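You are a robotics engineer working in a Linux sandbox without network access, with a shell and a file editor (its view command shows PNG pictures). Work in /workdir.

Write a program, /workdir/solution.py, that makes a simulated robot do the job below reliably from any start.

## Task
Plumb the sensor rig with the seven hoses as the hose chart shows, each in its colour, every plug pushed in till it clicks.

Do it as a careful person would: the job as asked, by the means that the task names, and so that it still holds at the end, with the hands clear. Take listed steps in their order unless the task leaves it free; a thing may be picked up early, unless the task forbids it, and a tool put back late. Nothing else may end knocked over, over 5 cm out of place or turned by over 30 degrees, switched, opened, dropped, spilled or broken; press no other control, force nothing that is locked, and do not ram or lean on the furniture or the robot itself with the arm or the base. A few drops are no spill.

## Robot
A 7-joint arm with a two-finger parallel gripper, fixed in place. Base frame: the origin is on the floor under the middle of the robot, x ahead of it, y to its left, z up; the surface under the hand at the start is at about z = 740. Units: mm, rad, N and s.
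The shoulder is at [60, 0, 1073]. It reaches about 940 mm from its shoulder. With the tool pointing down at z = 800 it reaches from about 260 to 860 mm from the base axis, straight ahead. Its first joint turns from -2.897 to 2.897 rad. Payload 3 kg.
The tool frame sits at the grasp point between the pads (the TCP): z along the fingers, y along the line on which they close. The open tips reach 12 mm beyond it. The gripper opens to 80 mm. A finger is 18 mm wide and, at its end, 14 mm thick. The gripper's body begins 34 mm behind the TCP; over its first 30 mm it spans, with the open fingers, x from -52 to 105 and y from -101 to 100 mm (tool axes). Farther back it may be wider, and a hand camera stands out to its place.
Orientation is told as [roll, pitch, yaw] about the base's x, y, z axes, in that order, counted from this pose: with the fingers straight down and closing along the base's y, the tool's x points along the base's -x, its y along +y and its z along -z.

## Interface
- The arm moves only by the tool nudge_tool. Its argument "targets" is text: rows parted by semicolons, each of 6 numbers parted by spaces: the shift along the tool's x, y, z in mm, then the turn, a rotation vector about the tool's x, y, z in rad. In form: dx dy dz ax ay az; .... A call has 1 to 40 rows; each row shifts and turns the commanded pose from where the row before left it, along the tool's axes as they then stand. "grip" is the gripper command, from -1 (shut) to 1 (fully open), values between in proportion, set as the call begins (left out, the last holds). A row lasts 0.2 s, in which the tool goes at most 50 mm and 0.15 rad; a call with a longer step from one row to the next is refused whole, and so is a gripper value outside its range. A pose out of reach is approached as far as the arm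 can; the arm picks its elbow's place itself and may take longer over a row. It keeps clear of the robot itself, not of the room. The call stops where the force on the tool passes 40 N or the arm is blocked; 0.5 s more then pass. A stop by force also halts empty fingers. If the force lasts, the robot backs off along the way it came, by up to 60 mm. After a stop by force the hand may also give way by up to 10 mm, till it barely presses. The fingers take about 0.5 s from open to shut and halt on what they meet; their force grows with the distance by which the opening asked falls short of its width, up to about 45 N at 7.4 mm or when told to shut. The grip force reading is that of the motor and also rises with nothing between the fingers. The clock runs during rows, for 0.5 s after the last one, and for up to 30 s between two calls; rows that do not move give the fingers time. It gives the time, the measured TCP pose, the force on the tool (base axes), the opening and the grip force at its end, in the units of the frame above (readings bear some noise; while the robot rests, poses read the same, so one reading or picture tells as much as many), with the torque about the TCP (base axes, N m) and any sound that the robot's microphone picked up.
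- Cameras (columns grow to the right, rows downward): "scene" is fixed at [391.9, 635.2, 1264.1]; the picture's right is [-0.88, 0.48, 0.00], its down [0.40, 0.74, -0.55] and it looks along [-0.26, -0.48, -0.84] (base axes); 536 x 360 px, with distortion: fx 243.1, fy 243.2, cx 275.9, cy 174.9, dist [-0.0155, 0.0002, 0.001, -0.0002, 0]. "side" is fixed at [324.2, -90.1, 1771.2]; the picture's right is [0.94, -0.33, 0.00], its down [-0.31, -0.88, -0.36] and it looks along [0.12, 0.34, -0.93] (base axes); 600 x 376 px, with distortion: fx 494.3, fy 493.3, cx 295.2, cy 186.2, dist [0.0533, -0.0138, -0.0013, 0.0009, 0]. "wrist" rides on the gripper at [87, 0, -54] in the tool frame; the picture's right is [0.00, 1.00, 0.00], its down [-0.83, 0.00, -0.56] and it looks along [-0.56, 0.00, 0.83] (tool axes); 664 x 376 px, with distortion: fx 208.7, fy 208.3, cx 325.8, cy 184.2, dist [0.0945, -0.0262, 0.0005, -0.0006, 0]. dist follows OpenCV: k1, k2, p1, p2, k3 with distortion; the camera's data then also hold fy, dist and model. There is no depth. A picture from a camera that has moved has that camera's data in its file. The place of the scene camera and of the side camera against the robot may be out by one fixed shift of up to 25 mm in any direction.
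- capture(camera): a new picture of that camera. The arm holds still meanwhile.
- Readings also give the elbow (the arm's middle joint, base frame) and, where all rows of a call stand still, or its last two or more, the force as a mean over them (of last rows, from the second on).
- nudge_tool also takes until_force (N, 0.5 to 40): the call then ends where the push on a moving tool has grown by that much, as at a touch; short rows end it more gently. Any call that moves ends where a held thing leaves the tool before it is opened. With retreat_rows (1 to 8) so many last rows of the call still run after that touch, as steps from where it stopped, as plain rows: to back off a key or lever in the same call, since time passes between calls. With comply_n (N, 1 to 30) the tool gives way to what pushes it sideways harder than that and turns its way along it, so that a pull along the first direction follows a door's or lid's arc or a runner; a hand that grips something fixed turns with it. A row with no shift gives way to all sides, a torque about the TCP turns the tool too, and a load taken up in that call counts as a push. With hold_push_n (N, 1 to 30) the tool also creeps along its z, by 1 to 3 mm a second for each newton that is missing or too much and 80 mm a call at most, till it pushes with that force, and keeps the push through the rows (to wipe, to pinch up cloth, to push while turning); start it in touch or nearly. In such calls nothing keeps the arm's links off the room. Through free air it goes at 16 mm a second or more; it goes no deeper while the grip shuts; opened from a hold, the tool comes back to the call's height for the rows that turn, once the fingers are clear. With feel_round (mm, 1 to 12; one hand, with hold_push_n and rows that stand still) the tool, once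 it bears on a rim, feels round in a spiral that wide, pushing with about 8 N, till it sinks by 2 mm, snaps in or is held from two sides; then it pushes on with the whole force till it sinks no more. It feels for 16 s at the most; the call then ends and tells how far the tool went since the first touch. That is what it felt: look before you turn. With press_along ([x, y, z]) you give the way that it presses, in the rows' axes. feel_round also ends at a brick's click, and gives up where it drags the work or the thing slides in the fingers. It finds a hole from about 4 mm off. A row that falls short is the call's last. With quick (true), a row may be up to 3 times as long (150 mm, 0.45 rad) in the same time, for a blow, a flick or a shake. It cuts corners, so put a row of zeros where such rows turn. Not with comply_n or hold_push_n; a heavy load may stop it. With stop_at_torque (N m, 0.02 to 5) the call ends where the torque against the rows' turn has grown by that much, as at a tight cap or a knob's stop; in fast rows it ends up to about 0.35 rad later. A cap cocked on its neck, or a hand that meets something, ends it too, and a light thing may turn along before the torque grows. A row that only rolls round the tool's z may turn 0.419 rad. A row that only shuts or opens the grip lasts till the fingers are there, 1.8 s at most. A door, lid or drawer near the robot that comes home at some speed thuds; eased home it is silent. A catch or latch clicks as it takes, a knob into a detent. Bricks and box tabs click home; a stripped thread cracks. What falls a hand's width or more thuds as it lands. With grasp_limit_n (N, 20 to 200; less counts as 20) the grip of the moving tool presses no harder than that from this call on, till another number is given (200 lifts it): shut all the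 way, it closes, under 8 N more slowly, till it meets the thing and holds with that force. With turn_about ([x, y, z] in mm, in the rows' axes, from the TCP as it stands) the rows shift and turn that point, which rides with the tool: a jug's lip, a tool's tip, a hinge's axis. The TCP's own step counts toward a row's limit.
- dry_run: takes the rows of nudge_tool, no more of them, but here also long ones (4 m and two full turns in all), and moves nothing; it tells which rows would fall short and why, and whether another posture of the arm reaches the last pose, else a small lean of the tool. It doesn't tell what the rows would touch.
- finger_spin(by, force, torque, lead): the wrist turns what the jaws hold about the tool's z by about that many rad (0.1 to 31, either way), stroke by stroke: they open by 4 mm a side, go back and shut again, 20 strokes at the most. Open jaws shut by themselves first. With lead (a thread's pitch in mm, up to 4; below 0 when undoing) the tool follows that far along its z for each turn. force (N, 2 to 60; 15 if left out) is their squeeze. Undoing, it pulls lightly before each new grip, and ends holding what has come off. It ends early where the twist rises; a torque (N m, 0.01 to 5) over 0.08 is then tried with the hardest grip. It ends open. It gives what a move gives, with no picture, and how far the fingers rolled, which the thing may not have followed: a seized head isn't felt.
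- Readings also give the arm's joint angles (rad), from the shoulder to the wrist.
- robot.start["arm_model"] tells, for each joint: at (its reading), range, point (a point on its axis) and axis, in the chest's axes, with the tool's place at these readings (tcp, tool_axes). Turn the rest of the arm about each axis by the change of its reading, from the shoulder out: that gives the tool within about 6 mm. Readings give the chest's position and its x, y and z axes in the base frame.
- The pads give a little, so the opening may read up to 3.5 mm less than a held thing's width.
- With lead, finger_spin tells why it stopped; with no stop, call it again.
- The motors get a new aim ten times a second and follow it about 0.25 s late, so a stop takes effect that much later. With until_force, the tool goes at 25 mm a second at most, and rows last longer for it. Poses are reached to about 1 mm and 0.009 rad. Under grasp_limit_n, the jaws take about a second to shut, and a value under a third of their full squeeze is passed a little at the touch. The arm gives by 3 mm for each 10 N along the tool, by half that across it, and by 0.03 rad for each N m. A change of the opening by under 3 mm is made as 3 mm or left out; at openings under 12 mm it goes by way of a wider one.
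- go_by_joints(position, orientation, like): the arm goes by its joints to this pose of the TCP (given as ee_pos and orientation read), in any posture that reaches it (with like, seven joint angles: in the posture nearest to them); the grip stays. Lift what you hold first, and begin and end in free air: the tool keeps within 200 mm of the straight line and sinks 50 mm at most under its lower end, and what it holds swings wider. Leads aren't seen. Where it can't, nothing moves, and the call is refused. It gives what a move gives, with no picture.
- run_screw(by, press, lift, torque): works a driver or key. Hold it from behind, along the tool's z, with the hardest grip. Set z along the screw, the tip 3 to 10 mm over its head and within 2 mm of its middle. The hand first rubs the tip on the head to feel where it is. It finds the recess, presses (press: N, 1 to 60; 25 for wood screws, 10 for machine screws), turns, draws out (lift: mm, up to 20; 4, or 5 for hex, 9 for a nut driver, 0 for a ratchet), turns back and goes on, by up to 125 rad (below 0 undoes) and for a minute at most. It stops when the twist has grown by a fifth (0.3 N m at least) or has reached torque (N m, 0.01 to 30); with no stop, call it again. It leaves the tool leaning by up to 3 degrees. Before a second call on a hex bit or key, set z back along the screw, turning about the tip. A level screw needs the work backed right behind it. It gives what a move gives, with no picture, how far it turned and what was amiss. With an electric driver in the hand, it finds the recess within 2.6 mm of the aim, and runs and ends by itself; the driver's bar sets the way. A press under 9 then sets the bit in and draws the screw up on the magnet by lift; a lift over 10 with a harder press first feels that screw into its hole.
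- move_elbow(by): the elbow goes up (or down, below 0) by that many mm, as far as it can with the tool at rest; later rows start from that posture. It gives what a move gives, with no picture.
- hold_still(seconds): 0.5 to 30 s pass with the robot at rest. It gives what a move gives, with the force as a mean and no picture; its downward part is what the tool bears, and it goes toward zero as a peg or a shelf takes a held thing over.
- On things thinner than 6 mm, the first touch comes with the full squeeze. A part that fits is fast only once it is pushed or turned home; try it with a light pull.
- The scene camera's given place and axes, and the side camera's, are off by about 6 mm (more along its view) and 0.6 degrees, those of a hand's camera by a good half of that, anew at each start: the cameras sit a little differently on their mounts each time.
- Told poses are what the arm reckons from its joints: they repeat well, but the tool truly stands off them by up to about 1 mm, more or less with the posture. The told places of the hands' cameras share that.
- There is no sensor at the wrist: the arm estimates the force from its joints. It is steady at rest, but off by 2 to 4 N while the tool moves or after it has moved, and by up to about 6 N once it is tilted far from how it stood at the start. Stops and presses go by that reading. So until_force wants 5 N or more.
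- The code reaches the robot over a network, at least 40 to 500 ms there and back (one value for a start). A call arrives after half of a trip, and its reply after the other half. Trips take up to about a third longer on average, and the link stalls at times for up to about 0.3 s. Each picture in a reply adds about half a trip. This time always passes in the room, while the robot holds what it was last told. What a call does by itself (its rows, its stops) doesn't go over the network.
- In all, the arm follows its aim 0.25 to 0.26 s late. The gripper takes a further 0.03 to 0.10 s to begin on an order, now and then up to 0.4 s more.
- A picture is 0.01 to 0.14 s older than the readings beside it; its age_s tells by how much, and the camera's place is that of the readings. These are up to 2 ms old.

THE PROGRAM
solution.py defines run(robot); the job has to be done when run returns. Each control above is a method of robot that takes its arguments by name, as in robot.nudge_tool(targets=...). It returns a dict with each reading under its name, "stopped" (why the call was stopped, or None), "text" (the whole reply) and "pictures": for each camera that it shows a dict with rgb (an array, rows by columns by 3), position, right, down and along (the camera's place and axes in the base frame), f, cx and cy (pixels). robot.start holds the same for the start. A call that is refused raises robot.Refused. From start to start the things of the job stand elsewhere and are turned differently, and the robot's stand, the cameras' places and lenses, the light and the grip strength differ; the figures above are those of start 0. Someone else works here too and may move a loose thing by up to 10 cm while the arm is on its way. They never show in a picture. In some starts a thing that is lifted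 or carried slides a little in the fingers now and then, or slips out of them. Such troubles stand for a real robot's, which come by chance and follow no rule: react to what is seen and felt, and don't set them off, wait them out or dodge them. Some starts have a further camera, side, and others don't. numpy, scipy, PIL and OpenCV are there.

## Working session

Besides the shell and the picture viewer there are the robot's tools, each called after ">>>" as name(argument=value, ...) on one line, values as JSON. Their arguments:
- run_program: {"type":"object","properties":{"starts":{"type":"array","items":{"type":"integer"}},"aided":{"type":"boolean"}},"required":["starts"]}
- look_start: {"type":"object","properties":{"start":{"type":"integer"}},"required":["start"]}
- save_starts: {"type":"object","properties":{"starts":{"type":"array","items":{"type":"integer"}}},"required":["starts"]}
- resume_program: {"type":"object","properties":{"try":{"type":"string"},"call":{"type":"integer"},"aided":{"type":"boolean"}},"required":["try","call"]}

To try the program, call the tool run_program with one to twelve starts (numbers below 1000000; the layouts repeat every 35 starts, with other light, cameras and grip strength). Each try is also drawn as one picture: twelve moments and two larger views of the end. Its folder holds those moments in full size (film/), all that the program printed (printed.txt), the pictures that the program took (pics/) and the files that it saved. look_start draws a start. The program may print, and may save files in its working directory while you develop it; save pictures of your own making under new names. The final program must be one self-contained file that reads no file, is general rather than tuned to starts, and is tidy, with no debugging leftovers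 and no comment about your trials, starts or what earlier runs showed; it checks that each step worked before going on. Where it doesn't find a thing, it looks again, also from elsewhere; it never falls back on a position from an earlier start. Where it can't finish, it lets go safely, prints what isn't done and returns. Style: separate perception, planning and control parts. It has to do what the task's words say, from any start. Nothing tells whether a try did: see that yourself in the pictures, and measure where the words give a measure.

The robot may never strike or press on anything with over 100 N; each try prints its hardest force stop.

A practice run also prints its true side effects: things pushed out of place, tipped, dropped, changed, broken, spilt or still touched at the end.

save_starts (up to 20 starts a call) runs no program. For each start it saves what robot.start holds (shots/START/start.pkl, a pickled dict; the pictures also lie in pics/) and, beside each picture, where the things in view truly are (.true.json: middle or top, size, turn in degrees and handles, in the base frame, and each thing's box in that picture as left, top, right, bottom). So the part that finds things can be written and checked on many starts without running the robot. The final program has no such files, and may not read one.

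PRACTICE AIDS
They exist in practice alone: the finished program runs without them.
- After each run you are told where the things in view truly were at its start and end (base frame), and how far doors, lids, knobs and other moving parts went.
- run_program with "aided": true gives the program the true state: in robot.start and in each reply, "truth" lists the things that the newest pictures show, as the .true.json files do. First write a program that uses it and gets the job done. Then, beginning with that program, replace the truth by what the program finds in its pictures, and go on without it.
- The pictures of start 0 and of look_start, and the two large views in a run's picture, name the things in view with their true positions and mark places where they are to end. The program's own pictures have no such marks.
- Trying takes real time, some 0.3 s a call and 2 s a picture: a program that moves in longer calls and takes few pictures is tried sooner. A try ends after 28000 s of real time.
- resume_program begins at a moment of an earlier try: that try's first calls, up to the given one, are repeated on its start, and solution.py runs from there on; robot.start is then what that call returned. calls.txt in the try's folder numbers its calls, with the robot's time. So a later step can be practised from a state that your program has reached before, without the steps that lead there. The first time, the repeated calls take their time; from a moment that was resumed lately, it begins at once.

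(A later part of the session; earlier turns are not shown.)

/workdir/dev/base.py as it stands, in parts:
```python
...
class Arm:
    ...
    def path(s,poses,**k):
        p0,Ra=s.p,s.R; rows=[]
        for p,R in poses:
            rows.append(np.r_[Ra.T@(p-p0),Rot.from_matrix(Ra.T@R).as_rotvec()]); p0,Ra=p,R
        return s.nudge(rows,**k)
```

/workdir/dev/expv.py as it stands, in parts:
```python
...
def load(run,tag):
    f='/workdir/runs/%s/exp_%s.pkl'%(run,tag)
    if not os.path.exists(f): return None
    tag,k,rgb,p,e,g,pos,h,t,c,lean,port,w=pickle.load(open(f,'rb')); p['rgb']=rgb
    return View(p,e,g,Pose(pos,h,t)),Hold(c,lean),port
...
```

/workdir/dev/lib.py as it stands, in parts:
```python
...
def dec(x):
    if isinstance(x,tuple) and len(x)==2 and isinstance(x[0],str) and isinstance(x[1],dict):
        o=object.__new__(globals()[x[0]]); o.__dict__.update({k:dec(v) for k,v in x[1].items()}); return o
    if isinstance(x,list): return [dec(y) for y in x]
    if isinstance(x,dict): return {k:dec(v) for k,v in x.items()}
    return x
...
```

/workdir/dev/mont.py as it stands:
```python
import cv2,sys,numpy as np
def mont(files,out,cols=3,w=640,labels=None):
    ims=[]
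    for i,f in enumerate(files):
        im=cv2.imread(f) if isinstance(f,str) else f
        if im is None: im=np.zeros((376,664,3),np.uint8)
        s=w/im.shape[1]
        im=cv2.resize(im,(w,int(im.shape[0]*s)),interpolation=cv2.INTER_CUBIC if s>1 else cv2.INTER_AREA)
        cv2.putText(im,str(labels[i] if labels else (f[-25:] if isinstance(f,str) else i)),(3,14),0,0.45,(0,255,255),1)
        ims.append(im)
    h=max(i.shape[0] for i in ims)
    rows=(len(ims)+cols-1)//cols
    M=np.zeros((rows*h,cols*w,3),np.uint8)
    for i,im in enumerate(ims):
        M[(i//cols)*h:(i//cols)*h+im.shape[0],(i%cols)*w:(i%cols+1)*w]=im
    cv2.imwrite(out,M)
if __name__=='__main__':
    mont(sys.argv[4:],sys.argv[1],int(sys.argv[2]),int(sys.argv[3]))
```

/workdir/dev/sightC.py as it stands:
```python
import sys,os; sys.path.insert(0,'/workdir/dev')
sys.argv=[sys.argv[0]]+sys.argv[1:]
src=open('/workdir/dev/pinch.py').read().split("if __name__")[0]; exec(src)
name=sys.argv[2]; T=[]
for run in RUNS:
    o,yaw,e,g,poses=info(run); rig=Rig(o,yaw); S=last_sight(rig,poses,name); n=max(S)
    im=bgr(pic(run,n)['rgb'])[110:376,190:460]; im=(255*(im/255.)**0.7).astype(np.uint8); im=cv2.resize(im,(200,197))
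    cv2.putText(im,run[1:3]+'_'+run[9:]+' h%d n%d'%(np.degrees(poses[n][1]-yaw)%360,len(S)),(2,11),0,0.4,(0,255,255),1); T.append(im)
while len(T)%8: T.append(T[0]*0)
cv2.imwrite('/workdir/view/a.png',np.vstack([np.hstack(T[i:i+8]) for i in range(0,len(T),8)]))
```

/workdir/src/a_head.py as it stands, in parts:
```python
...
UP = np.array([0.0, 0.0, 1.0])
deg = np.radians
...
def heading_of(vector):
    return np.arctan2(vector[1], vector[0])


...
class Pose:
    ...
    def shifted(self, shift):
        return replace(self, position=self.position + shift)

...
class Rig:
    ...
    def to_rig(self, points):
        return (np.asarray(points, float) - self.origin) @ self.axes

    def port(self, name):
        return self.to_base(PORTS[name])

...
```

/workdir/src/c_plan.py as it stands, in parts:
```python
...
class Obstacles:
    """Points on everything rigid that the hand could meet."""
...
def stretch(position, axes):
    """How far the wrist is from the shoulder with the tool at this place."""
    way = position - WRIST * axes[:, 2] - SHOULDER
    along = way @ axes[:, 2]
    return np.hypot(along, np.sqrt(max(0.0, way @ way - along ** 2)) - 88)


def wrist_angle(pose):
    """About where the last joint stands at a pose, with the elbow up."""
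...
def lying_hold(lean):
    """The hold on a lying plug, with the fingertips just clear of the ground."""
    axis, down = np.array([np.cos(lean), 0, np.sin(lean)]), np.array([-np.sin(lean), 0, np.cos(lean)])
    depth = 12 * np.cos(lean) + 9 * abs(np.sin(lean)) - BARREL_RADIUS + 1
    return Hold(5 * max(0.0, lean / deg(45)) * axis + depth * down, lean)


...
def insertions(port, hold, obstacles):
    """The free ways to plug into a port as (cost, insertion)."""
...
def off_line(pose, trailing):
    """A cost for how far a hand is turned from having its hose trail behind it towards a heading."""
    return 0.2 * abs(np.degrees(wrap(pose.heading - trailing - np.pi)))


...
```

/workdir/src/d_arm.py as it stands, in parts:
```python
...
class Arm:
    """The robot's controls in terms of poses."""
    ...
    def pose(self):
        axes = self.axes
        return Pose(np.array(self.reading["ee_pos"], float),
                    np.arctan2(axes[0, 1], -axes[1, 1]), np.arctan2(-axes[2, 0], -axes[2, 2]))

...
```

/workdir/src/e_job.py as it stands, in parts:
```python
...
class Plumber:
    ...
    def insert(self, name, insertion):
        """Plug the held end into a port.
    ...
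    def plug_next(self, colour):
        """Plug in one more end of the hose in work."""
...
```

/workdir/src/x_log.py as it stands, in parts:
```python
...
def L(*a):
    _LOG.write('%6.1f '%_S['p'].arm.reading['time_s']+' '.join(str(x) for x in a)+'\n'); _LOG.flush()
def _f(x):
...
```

```bash
cd /workdir && cat > dev/go_lay.tpl <<'EOF'
def far(tag):
    p=_S['p']; r=p.arm.robot.capture(camera='side'); c=p.arm.pose.position
    T=[t for t in r.get('truth') or [] if 'white hose plug' in t['name']]
    L('FAR',tag,_f(p.arm.pose),[(p.rig.to_rig(np.array(t['centre'])).round().astype(int).tolist(),t['tilt']) for t in T if p.rig.to_rig(np.array(t['centre']))[1]<-230 and p.rig.to_rig(np.array(t['centre']))[0]>-115])
_mv=Arm.move
def _move(s,*poses,**k):
    if len(poses)==4 and k.get('speed')==100:
        a,b,c,d=poses
        __MOVE__
        far('end'); _mv(s,d.shifted(UP*-60),speed=80); far('low'); return 1/0
    else: _mv(s,*poses,**k)
Arm.move=_move
def go(p,args):
    try: p.plug_next('white')
    except ZeroDivisionError: pass
EOF
cat > dev/lay.sh <<'EOF'
cd /workdir; sed "s/__MOVE__/$3/" dev/go_lay.tpl > /tmp/go.py; python3 dev/res.py $1 $2 plug_next /tmp/go.py; sh dev/mk.sh src/x_log.py src/x_resume.py; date
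EOF
sh dev/lay.sh 045_start420034 126 "_mv(s,a,b,c,d,speed=100)"
```

```text
1935 solution.py
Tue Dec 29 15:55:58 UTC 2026
```

>>> resume_program(try="045_start420034", call=126, aided=true)

```text
start 420034: the program ran to its end; ended at 297 s after 28 calls; force stops 0; side effects: rig hose white1 a is still touched; rig hose white0 is still touched; picture: runs/047_start420034/film.png
truly, at the start (base frame, mm): red hose middle [282.0, 414.0, 751.0]; red hose plug middle [327.0, 331.0, 754.0], turned 40.0 degrees; red hose plug middle [356.0, 355.0, 754.0], turned -140.0 degrees; white hose middle [847.0, -1.0, 751.0]; white hose plug middle [771.0, 53.0, 754.0], turned -136.0 degrees; white hose plug middle [798.0, 79.0, 754.0], turned 43.0 degrees; white hose middle [781.0, -63.0, 751.0]; white hose plug middle [705.0, -8.0, 754.0], turned -136.0 degrees; white hose plug middle [733.0, 18.0, 754.0], turned 43.0 degrees; white hose middle [715.0, -124.0, 751.0]; white hose plug middle [639.0, -70.0, 754.0], turned -136.0 degrees; white hose plug middle [667.0, -44.0, 754.0], turned 43.0 degrees; yellow hose middle [227.0, 367.0, 751.0]; yellow hose plug middle [271.0, 285.0, 754.0], turned -138.0 degrees; yellow hose plug middle [301.0, 309.0, 754.0], turned -139.0 degrees; green hose middle [393.0, 506.0, 751.0]
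truly, at the end (base frame, mm): red hose middle [282.0, 414.0, 751.0]; red hose plug middle [327.0, 331.0, 754.0], turned 40.0 degrees; red hose plug middle [356.0, 355.0, 754.0], turned -140.0 degrees; white hose middle [708.0, 245.0, 859.0]; white hose plug middle [687.0, 222.0, 809.0], turned -160.0 degrees; white hose plug middle [635.0, 254.0, 809.0], turned 145.0 degrees; white hose middle [856.0, 143.0, 821.0]; white hose plug middle [754.0, 200.0, 839.0], turned -176.0 degrees; white hose plug middle [871.0, 23.0, 755.0], turned 1.0 degrees; white hose middle [715.0, -124.0, 751.0]; white hose plug middle [639.0, -70.0, 755.0], turned -138.0 degrees; white hose plug middle [667.0, -44.0, 755.0], turned 48.0 degrees; yellow hose middle [227.0, 367.0, 751.0]; yellow hose plug middle [271.0, 285.0, 754.0], turned -138.0 degrees; yellow hose plug middle [301.0, 309.0, 754.0], turned -139.0 degrees; green hose middle [393.0, 506.0, 751.0]
seated FG
```

```bash
cd /workdir && grep FAR runs/047*/log.txt; sh dev/lay.sh 045_start420034 126 "_mv(s,a,b,c,speed=100); _mv(s,d,speed=30)"
```

```text
 295.1 FAR end Pose([ 122 -202  169] h131 t20) [([10, -400, 19], 63)]
 297.0 FAR low Pose([ 122 -201  109] h132 t20) [([30, -400, 15], 90)]
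1935 solution.py
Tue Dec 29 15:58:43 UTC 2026
```

>>> resume_program(try="045_start420034", call=126, aided=true)

```text
start 420034: the program ran to its end; ended at 301 s after 29 calls; force stops 0; side effects: rig hose white1 a is still touched; rig hose white0 is still touched; picture: runs/048_start420034/film.png
truly, at the start (base frame, mm): red hose middle [282.0, 414.0, 751.0]; red hose plug middle [327.0, 331.0, 754.0], turned 40.0 degrees; red hose plug middle [356.0, 355.0, 754.0], turned -140.0 degrees; white hose middle [847.0, -1.0, 751.0]; white hose plug middle [771.0, 53.0, 754.0], turned -136.0 degrees; white hose plug middle [798.0, 79.0, 754.0], turned 43.0 degrees; white hose middle [781.0, -63.0, 751.0]; white hose plug middle [705.0, -8.0, 754.0], turned -136.0 degrees; white hose plug middle [733.0, 18.0, 754.0], turned 43.0 degrees; white hose middle [715.0, -124.0, 751.0]; white hose plug middle [639.0, -70.0, 754.0], turned -136.0 degrees; white hose plug middle [667.0, -44.0, 754.0], turned 43.0 degrees; yellow hose middle [227.0, 367.0, 751.0]; yellow hose plug middle [271.0, 285.0, 754.0], turned -138.0 degrees; yellow hose plug middle [301.0, 309.0, 754.0], turned -139.0 degrees; green hose middle [393.0, 506.0, 751.0]
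truly, at the end (base frame, mm): red hose middle [282.0, 414.0, 751.0]; red hose plug middle [327.0, 331.0, 754.0], turned 40.0 degrees; red hose plug middle [356.0, 355.0, 754.0], turned -140.0 degrees; white hose middle [708.0, 245.0, 860.0]; white hose plug middle [687.0, 222.0, 809.0], turned -160.0 degrees; white hose plug middle [635.0, 254.0, 809.0], turned 145.0 degrees; white hose middle [849.0, 129.0, 824.0]; white hose plug middle [753.0, 201.0, 841.0], turned -177.0 degrees; white hose plug middle [864.0, 3.0, 755.0], turned -4.0 degrees; white hose middle [715.0, -124.0, 751.0]; white hose plug middle [639.0, -70.0, 755.0], turned -138.0 degrees; white hose plug middle [667.0, -44.0, 755.0], turned 50.0 degrees; yellow hose middle [227.0, 367.0, 751.0]; yellow hose plug middle [271.0, 285.0, 754.0], turned -138.0 degrees; yellow hose plug middle [301.0, 309.0, 754.0], turned -139.0 degrees; green hose middle [393.0, 506.0, 751.0]
seated FG
```

```bash
cd /workdir && grep FAR runs/048*/log.txt
```

```text
 298.2 FAR end Pose([ 123 -200  170] h131 t20) [([-1, -395, 19], 63)]
 300.1 FAR low Pose([ 122 -200  112] h132 t20) [([12, -402, 15], 90)]
```

```bash
cd /workdir && cat > dev/feas3.py <<'EOF'
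import sys,os; sys.path.insert(0,'/workdir/dev')
exec(open('/workdir/dev/lib.py').read())
seen=set()
for run in sorted(r for r in os.listdir('/workdir/runs') if r[:3] in ('037','038','045','036','035','034','033','032')):
    lay=int(run.split('start')[1])%35
    F=sorted(glob.glob('/workdir/runs/%s/state_*_insert.pkl'%run))
    if lay in seen or not F: continue
    s=dec(pickle.load(open(F[0],'rb')))['st']; rig=s['rig']
    if not hasattr(s['mats'],'edges'): continue
    seen.add(lay)
    ob=Obstacles(rig,set('FGHVA4C'),[],s['mats']); tr=heading_of(rig.port('C')-rig.port('2'))+deg(float(sys.argv[1]))
    c,i=min(((c+off_line(i.home,tr),i) for c,i in insertions(rig.port('2'),lying_hold(deg(45)),ob)),key=lambda o:o[0])
    print(lay,'%.0f/%.0f:%.0f w%.0f s%.0f'%(np.degrees(i.home.heading-rig.yaw)%360,np.degrees(i.home.tilt),c,np.degrees(wrist_angle(i.home)),stretch(i.home.position,i.home.axes)),end='; ')
EOF
python3 dev/feas3.py -50; echo; for r in runs/037_* runs/038_* runs/045_*; do grep -E '>> (carry|insert)' $r/log.txt | grep -B1 -E 'insert \[2 ' | sed -E 's/.*(carry|insert).* h([0-9]+) t.*q \[(.*)\] skew.*/\2 \3/' | awk '{printf "%s:%s ", $1, $NF}'; echo -n "| "; done; python3 dev/sightC.py 045,037 3
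```

```text
0 354/20:6 w-190 s514; 1 3/20:10 w-199 s450; 2 355/20:5 w-189 s497; 3 3/20:4 w-193 s585; 4 355/20:15 w-199 s501; 5 359/20:3 w-191 s442; 6 4/20:4 w-192 s467; 28 359/20:2 w-188 s526; 30 1/20:10 w-199 s510; 31 6/20:2 w-181 s531; 34 82/20:17 w99 s433; 18 359/20:4 w-192 s536; 7 359/20:2 w-189 s490; 9 1/20:4 w-192 s537; 10 358/20:5 w-193 s523; 12 360/20:11 w-199 s553; 13 3/20:10 w-199 s548; 15 2/20:1 w-179 s594; 16 0/20:2 w-187 s614; 17 5/20:2 w-189 s513; 19 359/20:2 w-185 s595; 14 6/20:2 w-184 s501; 20 358/20:8 w-196 s523; 21 359/20:2 w-190 s448; 22 358/20:10 w-198 s594; 8 2/20:1 w-189 s561; 11 358/20:5 w-193 s569; 23 3/20:4 w-193 s507; 27 357/20:4 w-192 s506; 
16:-0.9 16:-3.3 | 12:-1.1 12:-3.1 | 100:-1.3 100:1.6 | 101:-1.3 101:1.5 | 98:-0.9 98:1.4 | 359:-1.1 359:-3.4 | 360:-1.4 360:-3.2 | 16:-0.7 16:-3.3 | 359:-1.3 359:-3.3 | 88:-1.1 88:1.5 | 82:-1. 82:1.5 | 2:-1.2 2:-3.2 | 105:-0.9 105:1.3 | 103:-1.1 103:1. | 105:-0.8 105:1.3 | 103:-1.2 103:1.5 | 85:-1.3 85:1.4 | 360:-1.1 360:-3.4 | 4:-1.2 4:-3.4 | 101:-1.2 101:1.5 | 98:-1.7 98:1.5 | 98:-1.4 98:1.5 | 90:-0.8 90:1.5 | 93:-1.3 93:1.5 | 12:-0.8 12:-3.2 | 103:-0.8 103:1.5 | 359:-0.7 359:-3.4 | 16:-0.7 16:-3.3 | 359:-0.8 359:-3.3 | 107:-0.9 107:1.3 | 82:-1.1 82:1.5 | 103:-1. 103:1. | 105:-0.8 105:1.4 | 101:-0.9 101:1.5 | 90:-0.8 90:1.5 | 93:-1.3 93:1.5 | 
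```

```bash
cd /workdir && ls src src_038 && wc -l src/*.py && cat dev/mk.sh && grep -n "TWISTS" -B3 -A3 src/*.py
```

```text
src:
a_head.py
b_see.py
c_plan.py
d_arm.py
e_job.py
x_collect.py
x_exp.py
x_gap.py
x_log.py
x_probe.py
x_resume.py

src_038:
a_head.py
b_see.py
c_plan.py
d_arm.py
e_job.py
solution_clean.py
x_collect.py
x_log.py
x_probe.py
x_resume.py
   204 src/a_head.py
   376 src/b_see.py
   350 src/c_plan.py
   194 src/d_arm.py
   643 src/e_job.py
    29 src/x_collect.py
    17 src/x_exp.py
     6 src/x_gap.py
   140 src/x_log.py
    11 src/x_probe.py
    28 src/x_resume.py
  1998 total
cd /workdir; cat src/a_head.py src/b_see.py src/c_plan.py src/d_arm.py src/e_job.py "$@" > solution.py; python3 -m py_compile solution.py && wc -l solution.py
src/c_plan.py-16-LEAST_LEAN = deg(29)    # of a hold that can be swung upright in a port
src/c_plan.py-17-# The slack of this hose would lie in a loop over the empty port C, where the next plug could pinch it.
src/c_plan.py-18-# A twist of its second end winds it into an S between its own ports.
src/c_plan.py:19:TWISTS = {"4A": deg(62)}
src/c_plan.py-20-
src/c_plan.py-21-# What stands around the rig, in its frame: the chart that leans behind it and a bin on its right.
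src/c_plan.py-22-CHART_FACE = np.array([(160 + 0.36 * z, y, z) for y in range(-330, 221, 15) for z in range(0, 311, 15)])
--
src/e_job.py-568-            self.plug_first_end(curl_of(plug, ends))
src/e_job.py-569-        else:
src/e_job.py-570-            name = next(name for name in self.hose if name not in self.seated)
src/e_job.py:571:            trailing = heading_of(anchor - self.rig.port(name)) + TWISTS.get(self.hose, 0.0)
src/e_job.py-572-            insertion = self.plan_insertion(name, self.holding, lambda home: off_line(home, trailing))
src/e_job.py-573-            self.carry(insertion.at_post, anchor)
src/e_job.py-574-            self.insert(name, insertion)
```

View /workdir/view/a.png

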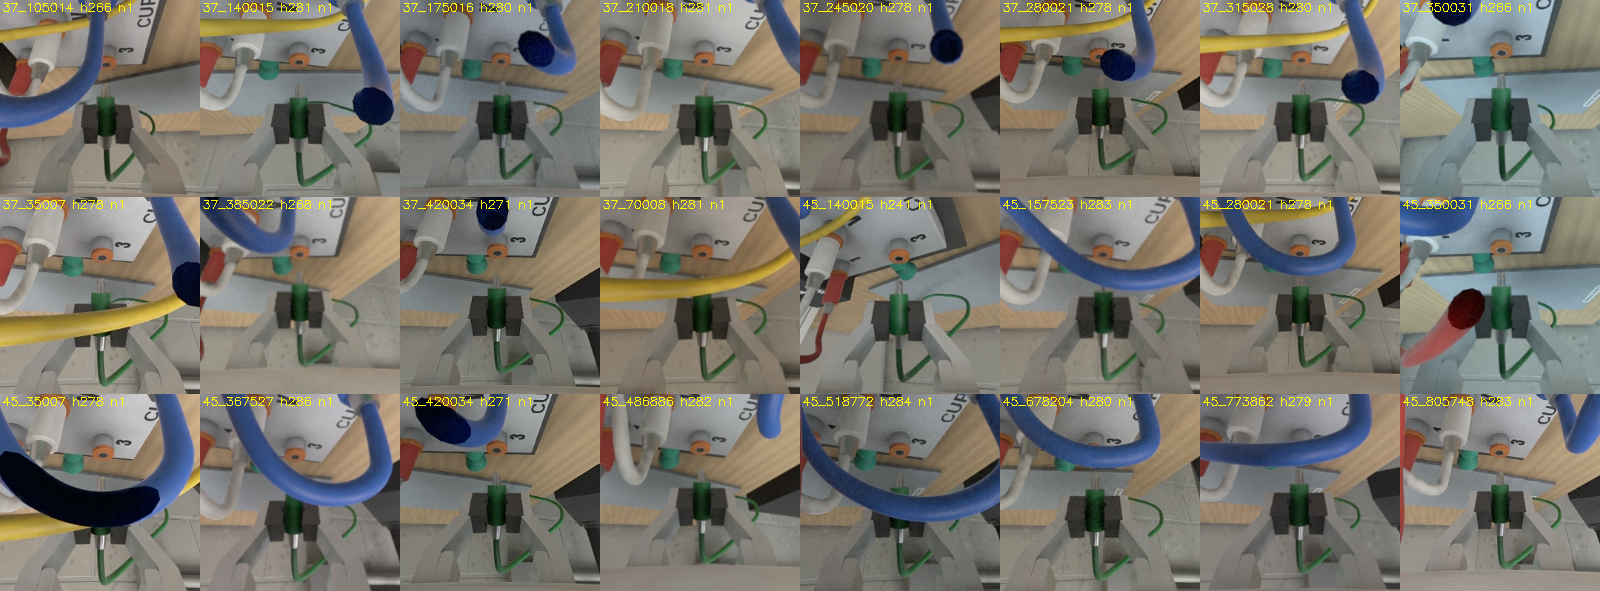

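```bash
cd /workdir && cat src/a_head.py src/c_plan.py
```

```text
"""Plumb the sensor rig with the seven hoses of the hose chart.

A lying plug is taken by its barrel with the hand leaning back over the hose. At its port the
slanted tip is pressed against the side of the port's post, which turns the plug upright between
the pads; then it is lifted into the hole and pushed home. The far end of the hose is laid out on
a free spot beside the rig, from where it is plugged in the same way.

Units are mm, rad and N, in the robot's base frame unless a name says otherwise.
"""
import itertools
from dataclasses import dataclass, replace

import cv2
import numpy as np
from scipy.optimize import brentq, least_squares, minimize
from scipy.spatial import ConvexHull
from scipy.spatial.transform import Rotation

# ======================================================================================
# The job and the shapes of its parts
# ======================================================================================

CHART = (("white", "FG"), ("white", "HV"), ("blue", "4A"), ("yellow", "2C"),
         ("red", "1B"), ("green", "3D"), ("white", "PE"))

# The rig's frame: x to its back, y to its left, z up, with the origin on the bench under port V.
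PORTS = {"1": (32, 38, 55), "2": (32, -38, 55), "3": (-32, 38, 55), "4": (-32, -38, 55),
         "V": (0, 0, 55), "A": (28, -119.3, 45), "B": (28, -175.4, 45),
         "C": (-30, -119.3, 45), "D": (-30, -175.4, 45), "P": (107.6, 46, 69),
         "E": (107.6, -26, 59), "F": (107.6, -74, 59), "G": (107.6, -136.2, 59),
         "H": (107.6, -184.3, 59)}
# Boxes of the rig as x from, x to, y from, y to, top.
BLOCKS = ((-81, 140, -217, 106, 12), (-65, 54, -62, 62, 40), (-65, 51, -200, -94, 30),
          (70, 127, -205, -115, 44), (70, 127, -93, -7, 44), (69, 128, 16, 92, 54),
          (-21, 5, 62, 106, 41))
POST_RADIUS = 7.6
BENCH_Z = 740.0
MAT = 8.0

# A plug is measured from the middle of its coloured barrel; its tip ends in a ball.
BARREL_RADIUS, BARREL_HALF, TIP, BALL = 6.5, 12.0, 22.0, 2.6
# The edges of one half of a plug seen from its side, from (along, across) to (along, across).
PLUG_EDGES = np.array([[(21.8, 0), (21, 1.7)], [(19, 2.6), (13.5, 2.6)], [(12.4, 0), (12.4, 2)],
                       [(12.4, 3.8), (12.2, 5.6)], [(11, 6.5), (4, 6.5)], [(3, 6.5), (-11, 6.5)],
                       [(-12.2, 5.8), (-12.4, 4.5)], [(-12.4, 3), (-12.4, 0)], [(-13.5, 3.9), (-19, 3)],
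                       [(-20.2, 2), (-20.2, 0)]])

UP = np.array([0.0, 0.0, 1.0])
deg = np.radians


# ======================================================================================
# Geometry
# ======================================================================================

def unit(vector):
    return np.asarray(vector, float) / np.linalg.norm(vector)


def level(heading):
    """The level unit vector with this heading."""
    return np.array([np.cos(heading), np.sin(heading), 0.0])


def heading_of(vector):
    return np.arctan2(vector[1], vector[0])


def wrap(angle):
    return (angle + np.pi) % (2 * np.pi) - np.pi


def tool_axes(heading, tilt):
    """The tool's axes with the camera's side towards `heading` and lowered by `tilt`."""
    ahead = level(heading)
    x = ahead * np.cos(tilt) - UP * np.sin(tilt)
    z = -UP * np.cos(tilt) - ahead * np.sin(tilt)
    return np.column_stack([x, np.cross(z, x), z])


@dataclass
class Pose:
    """A pose of the tool whose fingers close along a level line."""
    position: np.ndarray
    heading: float
    tilt: float

    @property
    def axes(self):
        return tool_axes(self.heading, self.tilt)

    def to_base(self, points):
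        return points @ self.axes.T + self.position

    def to_tool(self, points):
        return (points - self.position) @ self.axes

    def shifted(self, shift):
        return replace(self, position=self.position + shift)

    def at_height(self, z):
        return self.shifted(UP * (z - self.position[2]))

    @staticmethod
    def placing(point_in_tool, point, heading, tilt):
        """The pose that brings a point of the tool to a point of the room."""
        return Pose(point - tool_axes(heading, tilt) @ point_in_tool, heading, tilt)


@dataclass
class Rig:
    origin: np.ndarray
    yaw: float

    @property
    def axes(self):
        return Rotation.from_euler("z", self.yaw).as_matrix()

    def to_base(self, points):
        return np.asarray(points, float) @ self.axes.T + self.origin

    def to_rig(self, points):
        return (np.asarray(points, float) - self.origin) @ self.axes

    def port(self, name):
        return self.to_base(PORTS[name])

    def floor(self, points):
        """The height of the bench or of the rig's blocks under points."""
        x, y, _ = np.moveaxis(self.to_rig(points), -1, 0)
        tops = [top * ((x > x0) & (x < x1) & (y > y0) & (y < y1)) for x0, x1, y0, y1, top in BLOCKS]
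        return self.origin[2] + np.max(tops, axis=0)


@dataclass(eq=False)
class Plug:
    """The middle of a plug's barrel and the direction of its tip."""
    centre: np.ndarray
    axis: np.ndarray


def apart(plug, others, distance):
    return all(np.linalg.norm(plug.centre - other.centre) > distance for other in others)


@dataclass
class Hold:
    """How a plug sits in the hand: the middle of its barrel in the tool's frame, and the angle
    by which the hand leans back over the hose from standing square on the plug."""
    centre: np.ndarray
    lean: float

    @property
    def axis(self):
        return np.array([np.cos(self.lean), 0.0, np.sin(self.lean)])

    @property
    def ball(self):
        return self.centre + (TIP - BALL) * self.axis

    @property
    def pivot(self):
        """The plug turns about the point where it leaves the pads at their rear edge."""
        return self.centre - self.axis * min(BARREL_HALF, (self.centre[0] + 8) / max(0.05, self.axis[0]))

    @property
    def sound(self):
        """Whether the barrel sticks out far enough to be plugged in, and is still held firmly."""
        return -1.5 < (self.centre - self.pivot) @ self.axis and self.centre @ self.axis < 17

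    def turned_to(self, ball):
        """The hold after the plug has turned between the pads till its tip is at this point."""
        way = ball - self.pivot
        turned = Hold(np.zeros(3), np.arctan2(way[2], way[0]))
        return replace(turned, centre=ball - turned.ball)

    def upright(self, tilt):
        """The hold after the plug has been turned to hang straight down from a hand with this tilt."""
        down = np.array([np.sin(tilt), 0.0, np.cos(tilt)])
        return self.turned_to(self.pivot + down * np.linalg.norm(self.ball - self.pivot))


def prism(profile, y_from, y_to):
    return np.array([(x, y, z) for x, z in profile for y in (y_from, y_to)], float)


def finger_corners(opening):
    """Corner points of the two fingers in the tool's frame."""
    half = opening / 2
    finger = np.vstack([prism([(-9, 12), (9, 12)], half, half + 14), prism([(-11, -34), (11, -34)], half, half + 36)])
    return [finger, finger * [1, -1, 1]]


HAND = (prism([(21, -34), (-21, -34), (32, -95), (-32, -95), (32, -126), (-32, -126)], -102, 102),
        prism([(-52, -45), (-20, -45), (-52, -95), (-20, -95)], -23, 23),
        prism([(97, -47), (77, -61), (90, -80), (110, -66)], -22, 22),
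        prism([(90, -63), (93, -72), (28, -92), (30, -101)], -10, 10),
        np.array([55 * level(angle) + [0, 0, z] for angle in deg(np.arange(0, 360, 45)) for z in (-126, -320)]))
PALM_EDGE = np.array([(x, y, z) for x, z in ((22, -33), (22, -45), (-21, -33)) for y in range(-100, 101, 10)], float)
SHOULDER = np.array([60.0, 0.0, 1073.0])
UPPER_ARM, FOREARM, WRIST = 327.0, 393.0, 207.0
WRIST_STOP = deg(135)   # the middle of the angles that the last joint cannot take
CAMERA, CAMERA_LOOKS = np.array([87.0, 0.0, -54.0]), np.array([-0.56, 0.0, 0.83])



# ======================================================================================
# Planning
# ======================================================================================

OPENING = 27.0          # wide enough for a barrel, narrow enough to pass beside the next one
TRAVEL_Z = 925.0        # above the arches of the plugged hoses
FREE_Z = 975.0          # no plugged hose can be pulled up so far
HANGING_Z = 1080.0      # a held hose hangs free of the bench
CROSSING_Z = 1200.0     # it hangs free of the rig and its hoses
HOSE_REACH = 255.0      # how far the ends of a hose can be drawn apart without pulling on a port
LAY_DISTANCE = 220.0    # from a port to where the far plug of its hose is laid
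DRAWN_ROUND = 0.19      # the part of the hand's turn by which that plug is then drawn round the port
FULL_STRETCH = 700.0    # from the shoulder to the wrist
LEAST_LEAN = deg(29)    # of a hold that can be swung upright in a port
# The slack of this hose would lie in a loop over the empty port C, where the next plug could pinch it.
# A twist of its second end winds it into an S between its own ports.
TWISTS = {"4A": deg(62)}

# What stands around the rig, in its frame: the chart that leans behind it and a bin on its right.
CHART_FACE = np.array([(160 + 0.36 * z, y, z) for y in range(-330, 221, 15) for z in range(0, 311, 15)])
BIN = level_grid(np.array([120.0, -620.0, 130.0]), 120, 120, 20).reshape(-1, 3)


def ring(centre, radius):
    return np.array([centre + radius * level(angle) for angle in deg(np.arange(0, 360, 45))])


def distance_to_segments(point, segments):
    """The level distance from a point to the nearest of some segments."""
    distances = [np.inf]
    for start, end in segments:
        way, offset = (end - start)[:2], (point - start)[:2]
        distances.append(np.linalg.norm(offset - way * np.clip(offset @ way / (way @ way), 0, 1)))
    return min(distances)


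def hose_span(plug):
    """The stretch that a plug and its half of a folded hose take up on a mat."""
    return plug.centre + TIP * plug.axis, plug.centre - 160 * plug.axis


class Obstacles:
    """Points on everything rigid that the hand could meet."""

    def __init__(self, rig, seated, lying, mats):
        tops = [np.stack(np.meshgrid(np.linspace(x0, x1, (x1 - x0) // 8), np.linspace(y0, y1, (y1 - y0) // 8), top), -1)
                for x0, x1, y0, y1, top in BLOCKS]
        beside_mats = mats.outside(rig.to_base(CHART_FACE * [0, 1, 0] + CHART_FACE[0] * [1, 0, 0])) > 130
        points = [rig.to_base(part.reshape(-1, 3)) for part in tops + [CHART_FACE[beside_mats], BIN]]
        points += [ring(rig.port(name), 8) for name in PORTS]
        points += [ring(rig.port(name) + UP * height, radius)
                   for name in seated for height, radius in ((12, 6.5), (24, 6.5), (33, 3))]
        for plug in lying:
            side = unit(np.cross(plug.axis, UP))
            points.append([plug.centre + along * plug.axis + BARREL_RADIUS * out
                           for along in (-12, -4, 4, 12) for out in (side, UP, -side)])
        self.points = np.concatenate(points)
        self.ground = rig.origin[2] + MAT
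        self._planes = {}

    def clearance(self, pose, opening):
        """How far the hand stays from everything; the fingers, which have to go close, get 4 mm extra."""
        if opening not in self._planes:
            self._planes[opening] = [np.unique(ConvexHull(part).equations.round(6), axis=0)
                                     for part in finger_corners(opening) + list(HAND)]
        near = pose.to_tool(self.points[np.linalg.norm(self.points - pose.position, axis=1) < 340])
        gaps = [(near @ planes[:, :3].T + planes[:, 3]).max(axis=1).min(initial=99) for planes in self._planes[opening]]
        above_ground = pose.to_base(np.concatenate(HAND))[:, 2].min() - self.ground + MAT
        return min(gaps[0] + 4, gaps[1] + 4, above_ground, *gaps[2:])


def crowding(clearance):
    return 3 * max(0.0, 9 - clearance)


def stretch(position, axes):
    """How far the wrist is from the shoulder with the tool at this place."""
    way = position - WRIST * axes[:, 2] - SHOULDER
    along = way @ axes[:, 2]
    return np.hypot(along, np.sqrt(max(0.0, way @ way - along ** 2)) - 88)


def wrist_angle(pose):
    """About where the last joint stands at a pose, with the elbow up."""
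    axes = pose.axes
    way = pose.position - WRIST * axes[:, 2] - SHOULDER
    length = np.clip(stretch(pose.position, axes), 100, FOREARM + UPPER_ARM - 5)
    dip = np.arccos((FOREARM ** 2 + length ** 2 - UPPER_ARM ** 2) / (2 * FOREARM * length)) - np.arcsin(unit(way)[2])
    x, y, _ = (level(heading_of(way)) * np.cos(dip) - UP * np.sin(dip)) @ axes
    return WRIST_STOP - np.pi + wrap(np.arctan2(y, -x) - WRIST_STOP + np.pi)


def near_wrist_stop(pose):
    """A cost that grows as a pose nears the angles that the last joint cannot take."""
    margin = abs(np.degrees(wrap(wrist_angle(pose) - WRIST_STOP)))
    return max(0.0, 35 - margin) + 4 * max(0.0, 24 - margin)


def unwound(pose, wrist=None):
    """A pose's heading, counted so that turning between two of them avoids the wrist's stop."""
    by_wrist = heading_of(pose.position) + np.pi - (wrist_angle(pose) if wrist is None else wrist)
    return by_wrist + wrap(pose.heading - by_wrist)


def overreach(pose):
    """A cost that grows as the arm has to stretch for a pose."""
    length = stretch(pose.position, pose.axes)
    return 0.5 * max(0.0, length - 650) + 5 * max(0.0, length - FULL_STRETCH)


def leaned_into_reach(position, axes):
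    """The tool's axes, leaned away from the shoulder as far as it takes to reach a place."""
    if stretch(position, axes) <= FULL_STRETCH + 5:
        return axes
    outward = unit(position - SHOULDER)
    hinge, most = unit(np.cross(axes[:, 2], outward)), max(0.0, np.arccos(axes[:, 2] @ outward) - deg(25))

    def leaned(angle):
        return Rotation.from_rotvec(angle * hinge).as_matrix() @ axes

    def excess(angle):
        return stretch(position, leaned(angle)) - FULL_STRETCH - 5

    return leaned(most if excess(most) > 0 else brentq(excess, 0, most))


def viewing(point, heading, tilt, distance):
    """The pose from which the hand's camera looks at a point."""
    return Pose.placing(CAMERA + CAMERA_LOOKS * distance, point, heading, tilt)


def lying_hold(lean):
    """The hold on a lying plug, with the fingertips just clear of the ground."""
    axis, down = np.array([np.cos(lean), 0, np.sin(lean)]), np.array([-np.sin(lean), 0, np.cos(lean)])
    depth = 12 * np.cos(lean) + 9 * abs(np.sin(lean)) - BARREL_RADIUS + 1
    return Hold(5 * max(0.0, lean / deg(45)) * axis + depth * down, lean)


def grasp(plug, lean, skew=0.0):
    """The pose that takes a lying plug, and the hold it gives."""
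    hold = lying_hold(lean)
    return Pose.placing(hold.centre, plug.centre, heading_of(plug.axis) + skew, -lean - np.arcsin(plug.axis[2])), hold


def ground_gap(plug, pose):
    """How far the fingertips of a grasp are above the ground that the plug rests on."""
    sine, cosine = abs(plug.axis[2]), np.linalg.norm(plug.axis[:2])
    ground = plug.centre[2] - max(BARREL_HALF * sine + BARREL_RADIUS * cosine, (TIP - BALL) * sine + BALL)
    return pose.to_base(finger_corners(OPENING)[0])[:, 2].min() - ground


def plan_grasps(plug, obstacles):
    """The free ways to take a plug as (cost, pose, hold), the best first."""
    options = []
    for lean, skew in itertools.product((45, 40, 35, 30, 15, 0, -15), (0, 10, -10, 20, -20)):
        pose, hold = grasp(plug, deg(lean), deg(skew))
        clearance = obstacles.clearance(pose, OPENING)
        if clearance > 1 and abs(pose.tilt) < deg(55) and stretch(pose.position, pose.axes) < FULL_STRETCH - 3:
            cost = 45 - lean + 100 * (hold.lean < LEAST_LEAN) + 0.9 * abs(skew) + crowding(clearance + 4)
            options.append((cost + overreach(pose) + 0.2 * near_wrist_stop(pose), pose, hold))
    return sorted(options, key=lambda option: option[0])


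def side_looks(pose, obstacles):
    """Poses beside a grasp from which the camera sees whether the plug lies flat, the freest first."""
    left = level(pose.heading + np.pi / 2)
    looks = [pose.shifted(UP * height + left * side * way)
             for height, side in ((70, 110), (120, 130)) for way in (1, -1)]
    room = [min(obstacles.clearance(look, OPENING), 60) - 0.3 * look.position[2] for look in looks]
    return [looks[i] for i in np.argsort(room)[::-1] if obstacles.clearance(looks[i], OPENING) > 15]


def firm_hold(tilt):
    """The hold on a plug that stands upright well inside the pads of a hand with this tilt."""
    return Hold(np.array([-2.0, 0.0, 11.5]), np.pi / 2 - tilt)


@dataclass
class Insertion:
    """The poses with the slanted tip just short of the port's post, with the plug turned upright
    against the post, with the plug home, and with the plug home in a firm hold."""
    at_post: Pose
    turned: Pose
    home: Pose
    firm: Pose

    @staticmethod
    def into(port, hold, heading, tilt):
        upright = hold.upright(tilt)
        touching = port - (POST_RADIUS + BALL) * level(heading) - 3.5 * UP
        against_riding_up = np.interp(hold.lean, deg([30, 45]), [2.5, 0]) * UP
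        return Insertion(Pose.placing(hold.ball, touching - against_riding_up - 4.5 * level(heading), heading, tilt),
                         Pose.placing(upright.ball, touching, heading, tilt),
                         Pose.placing(upright.centre, port + UP * BARREL_HALF, heading, tilt),
                         Pose.placing(firm_hold(tilt).centre, port + UP * BARREL_HALF, heading, tilt))


def insertions(port, hold, obstacles):
    """The free ways to plug into a port as (cost, insertion)."""
    options = []
    for heading, tilt in itertools.product(deg(np.arange(0, 360, 10)), (10, 15, 20, 25, 30)):
        insertion = Insertion.into(port, hold, heading, deg(tilt))
        clearance = obstacles.clearance(insertion.home, 22.0)
        if clearance > 1 and stretch(insertion.home.position, insertion.home.axes) < FULL_STRETCH - 8:
            clearance = min(clearance, obstacles.clearance(insertion.at_post, 12.0) + 2,
                            obstacles.clearance(insertion.firm, 22.0) + 1)
            if clearance > 1:
                cost = 1.2 * abs(tilt - 21) + crowding(clearance) + near_wrist_stop(insertion.home)
                options.append((cost, insertion))
    return options


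def off_line(pose, trailing):
    """A cost for how far a hand is turned from having its hose trail behind it towards a heading."""
    return 0.2 * abs(np.degrees(wrap(pose.heading - trailing - np.pi)))


def landing(far_plug):
    """The pose from which the far plug of a hanging hose is lowered to the bench."""
    inward = -far_plug.axis
    return Pose(far_plug.centre - 30 * inward, heading_of(inward), deg(-30)).at_height(HANGING_Z)


def dragging(turn, curl):
    """A cost for how much a turn of the hand drags at the far plug that it has just laid down.

    A hose keeps the curl that it was supplied with; a turn against the curl does little harm.
    """
    turn = np.degrees(turn)
    with_curl = np.maximum(0, turn * curl - 15) if curl else 0.6 * np.maximum(0, abs(turn) - 30)
    return 0.1 * abs(turn) + with_curl + 0.6 * np.maximum(0, abs(turn) - 60)


def over_the_hoses(goal, hold, anchor):
    """The pose above a goal that is as high over the other hoses as the held one allows."""
    if anchor is None:
        return goal.at_height(TRAVEL_Z - 15)
    span = goal.to_base(hold.centre - 25 * hold.axis) - anchor - 34 * UP
    rise = np.sqrt(max(0.0, HOSE_REACH ** 2 - span[:2] @ span[:2])) - span[2]
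    return goal.at_height(np.clip(goal.position[2] + rise, TRAVEL_Z - 15, FREE_Z + 15))


def hemmed_in(plug, obstacles, spare):
    """A cost that grows as a lying plug has less room among the spare hoses and rigid things."""
    spans = [hose_span(other) for other in spare]
    room = min(distance_to_segments(plug.centre + along * plug.axis, spans) for along in (-30, 10, 50))
    steep, shallow = (grasp(plug, deg(lean))[0] for lean in (35, 45))
    return (3 * max(0.0, 50 - room) + 0.2 * max(0.0, 100 - room)
            + crowding(obstacles.clearance(steep.shifted(-10 * plug.axis), OPENING))
            + 0.3 * crowding(obstacles.clearance(shallow, OPENING)))


class Mats:
    """The parts of the two mats that the hoses took up: flat ground to lay plugs on."""

    def __init__(self, rig, plugs):
        self.height = rig.origin[2] + MAT + BARREL_RADIUS
        self.edges = []
        for on_left in (True, False):
            side = [plug for plug in plugs if (rig.to_rig(plug.centre)[1] > 0) == on_left]
            if side:
                behind = -unit(sum(plug.axis * np.sign(plug.axis @ (rig.origin - plug.centre)) for plug in side))
                corners = np.concatenate([ring(plug.centre + way * behind, 10) for plug in side for way in (0, 140)])
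                self.edges.append(ConvexHull(corners[:, :2]).equations)
        if not self.edges:
            raise Trouble("no hoses were found")

    def outside(self, points):
        """How far points lie off the mats."""
        return np.min([(points[..., :2] @ edges[:, :2].T + edges[:, 2]).max(axis=-1) for edges in self.edges], axis=0)

    def cost_of_lying(self, centre, heading, obstacles, spare):
        """How hard it would be to take up a plug that is laid down here, and that plug.

        The hose may spring aside as it is let go, so the places to its left and right count too.
        """
        plug, *sprung = (Plug(np.r_[(centre + 55 * side * level(heading + np.pi / 2))[:2], self.height],
                              level(heading + side * deg(25))) for side in (0, 1, -1))
        cost = 2 * max(0.0, self.outside(centre) + 15)
        if cost < 150:
            steep, shallow = (grasp(plug, deg(lean))[0] for lean in (35, 45))
            cost += hemmed_in(plug, obstacles, spare) + 0.4 * near_wrist_stop(steep) + overreach(shallow)
        if cost > 150:
            return 150 + cost, plug
        return cost + 0.3 * sum(min(150, hemmed_in(other, obstacles, spare)) for other in sprung), plug


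def plan_lay_out(rig, ways_in, taken, curl, mats, obstacles, spare):
    """Choose the port to be plugged first and where the far plug of the hose is laid meanwhile.

    `ways_in` holds the insertions for each of the hose's two ports. Both the spot where the plug lands
    and the one that it is drawn to have to be handy. Gives (cost, port, far plug).
    """
    options, bearings = [], deg(np.arange(0, 360, 3))
    for name, other in itertools.permutations(ways_in):
        port, second = rig.port(name), rig.port(other)
        costs, headings = np.array([(cost, unwound(way.home)) for cost, way in ways_in[name]] or [(500, 0)]).T
        lying, plugs = zip(*[mats.cost_of_lying(port + LAY_DISTANCE * level(bearing), bearing, obstacles, spare)
                             for bearing in bearings])
        for bearing, landed, plug in zip(bearings, lying, plugs):
            line = port + np.outer(np.arange(0, LAY_DISTANCE, 10), level(bearing))
            twist = abs(unwound(Pose(second, heading_of(second - port), 0)) - unwound(Pose(plug.centre, bearing, 0)))
            effort = (40 * np.mean(rig.floor(line) > rig.origin[2]) + 12 * twist
                      + 0.02 * np.linalg.norm(plug.centre - taken.centre))
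            turns = headings - unwound(landing(plug))
            drawn = np.interp(bearing + DRAWN_ROUND * turns, bearings, lying, period=2 * np.pi)
            plugging_in = np.min(costs + dragging(turns, curl) + 0.6 * drawn)
            options.append((0.4 * landed + effort + plugging_in, name, plug))
    return min(options, key=lambda option: option[0])


def plan_set_down(plug, anchor, mats, obstacles, spare, shunned):
    """A handier place for an awkward plug, near where it lay and, if plugged, within its hose's reach.

    Places where it would not stay before are shunned.
    """
    options = []
    for heading in deg(np.arange(0, 360, 10)):
        if anchor is None:
            places = [(plug.centre + distance * level(heading), heading_of(plug.axis) + deg(turn))
                      for distance in (50, 100, 150, 200, 260) for turn in (-90, -45, 0, 45, 90)]
        else:
            places = [(anchor + distance * level(heading), heading) for distance in (180, 200, 220)]
        for centre, facing in places:
            cost, place = mats.cost_of_lying(centre, facing, obstacles, spare)
            effort = 0.05 * np.linalg.norm(place.centre - plug.centre) + 4 * (1 - place.axis @ plug.axis)
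            repeats = sum(np.linalg.norm(place.centre - other.centre) < 40 for other in shunned)
            options.append((cost + effort + 40 * repeats, place))
    return min(options, key=lambda option: option[0])[1]


def facing_rig(plug, rig):
    return plug.axis @ unit(rig.origin - plug.centre)


def has_twin(plug, plugs, rig):
    """Whether a plug still lies as supplied: beside the other end of its hose, facing the rig."""
    return facing_rig(plug, rig) > 0.3 and any(
        other is not plug and other.axis @ plug.axis > 0.85 and np.linalg.norm(other.centre - plug.centre) < 60
        for other in plugs)


def curl_of(plug, plugs):
    """1 or -1 if the other end of a plug's hose lies alongside on its left or right, else 0."""
    for other in plugs:
        if other.axis @ plug.axis > 0.85 and 20 < np.linalg.norm(other.centre - plug.centre) < 45:
            return np.sign(np.cross(plug.axis, other.centre - plug.centre)[2])
    return 0
```

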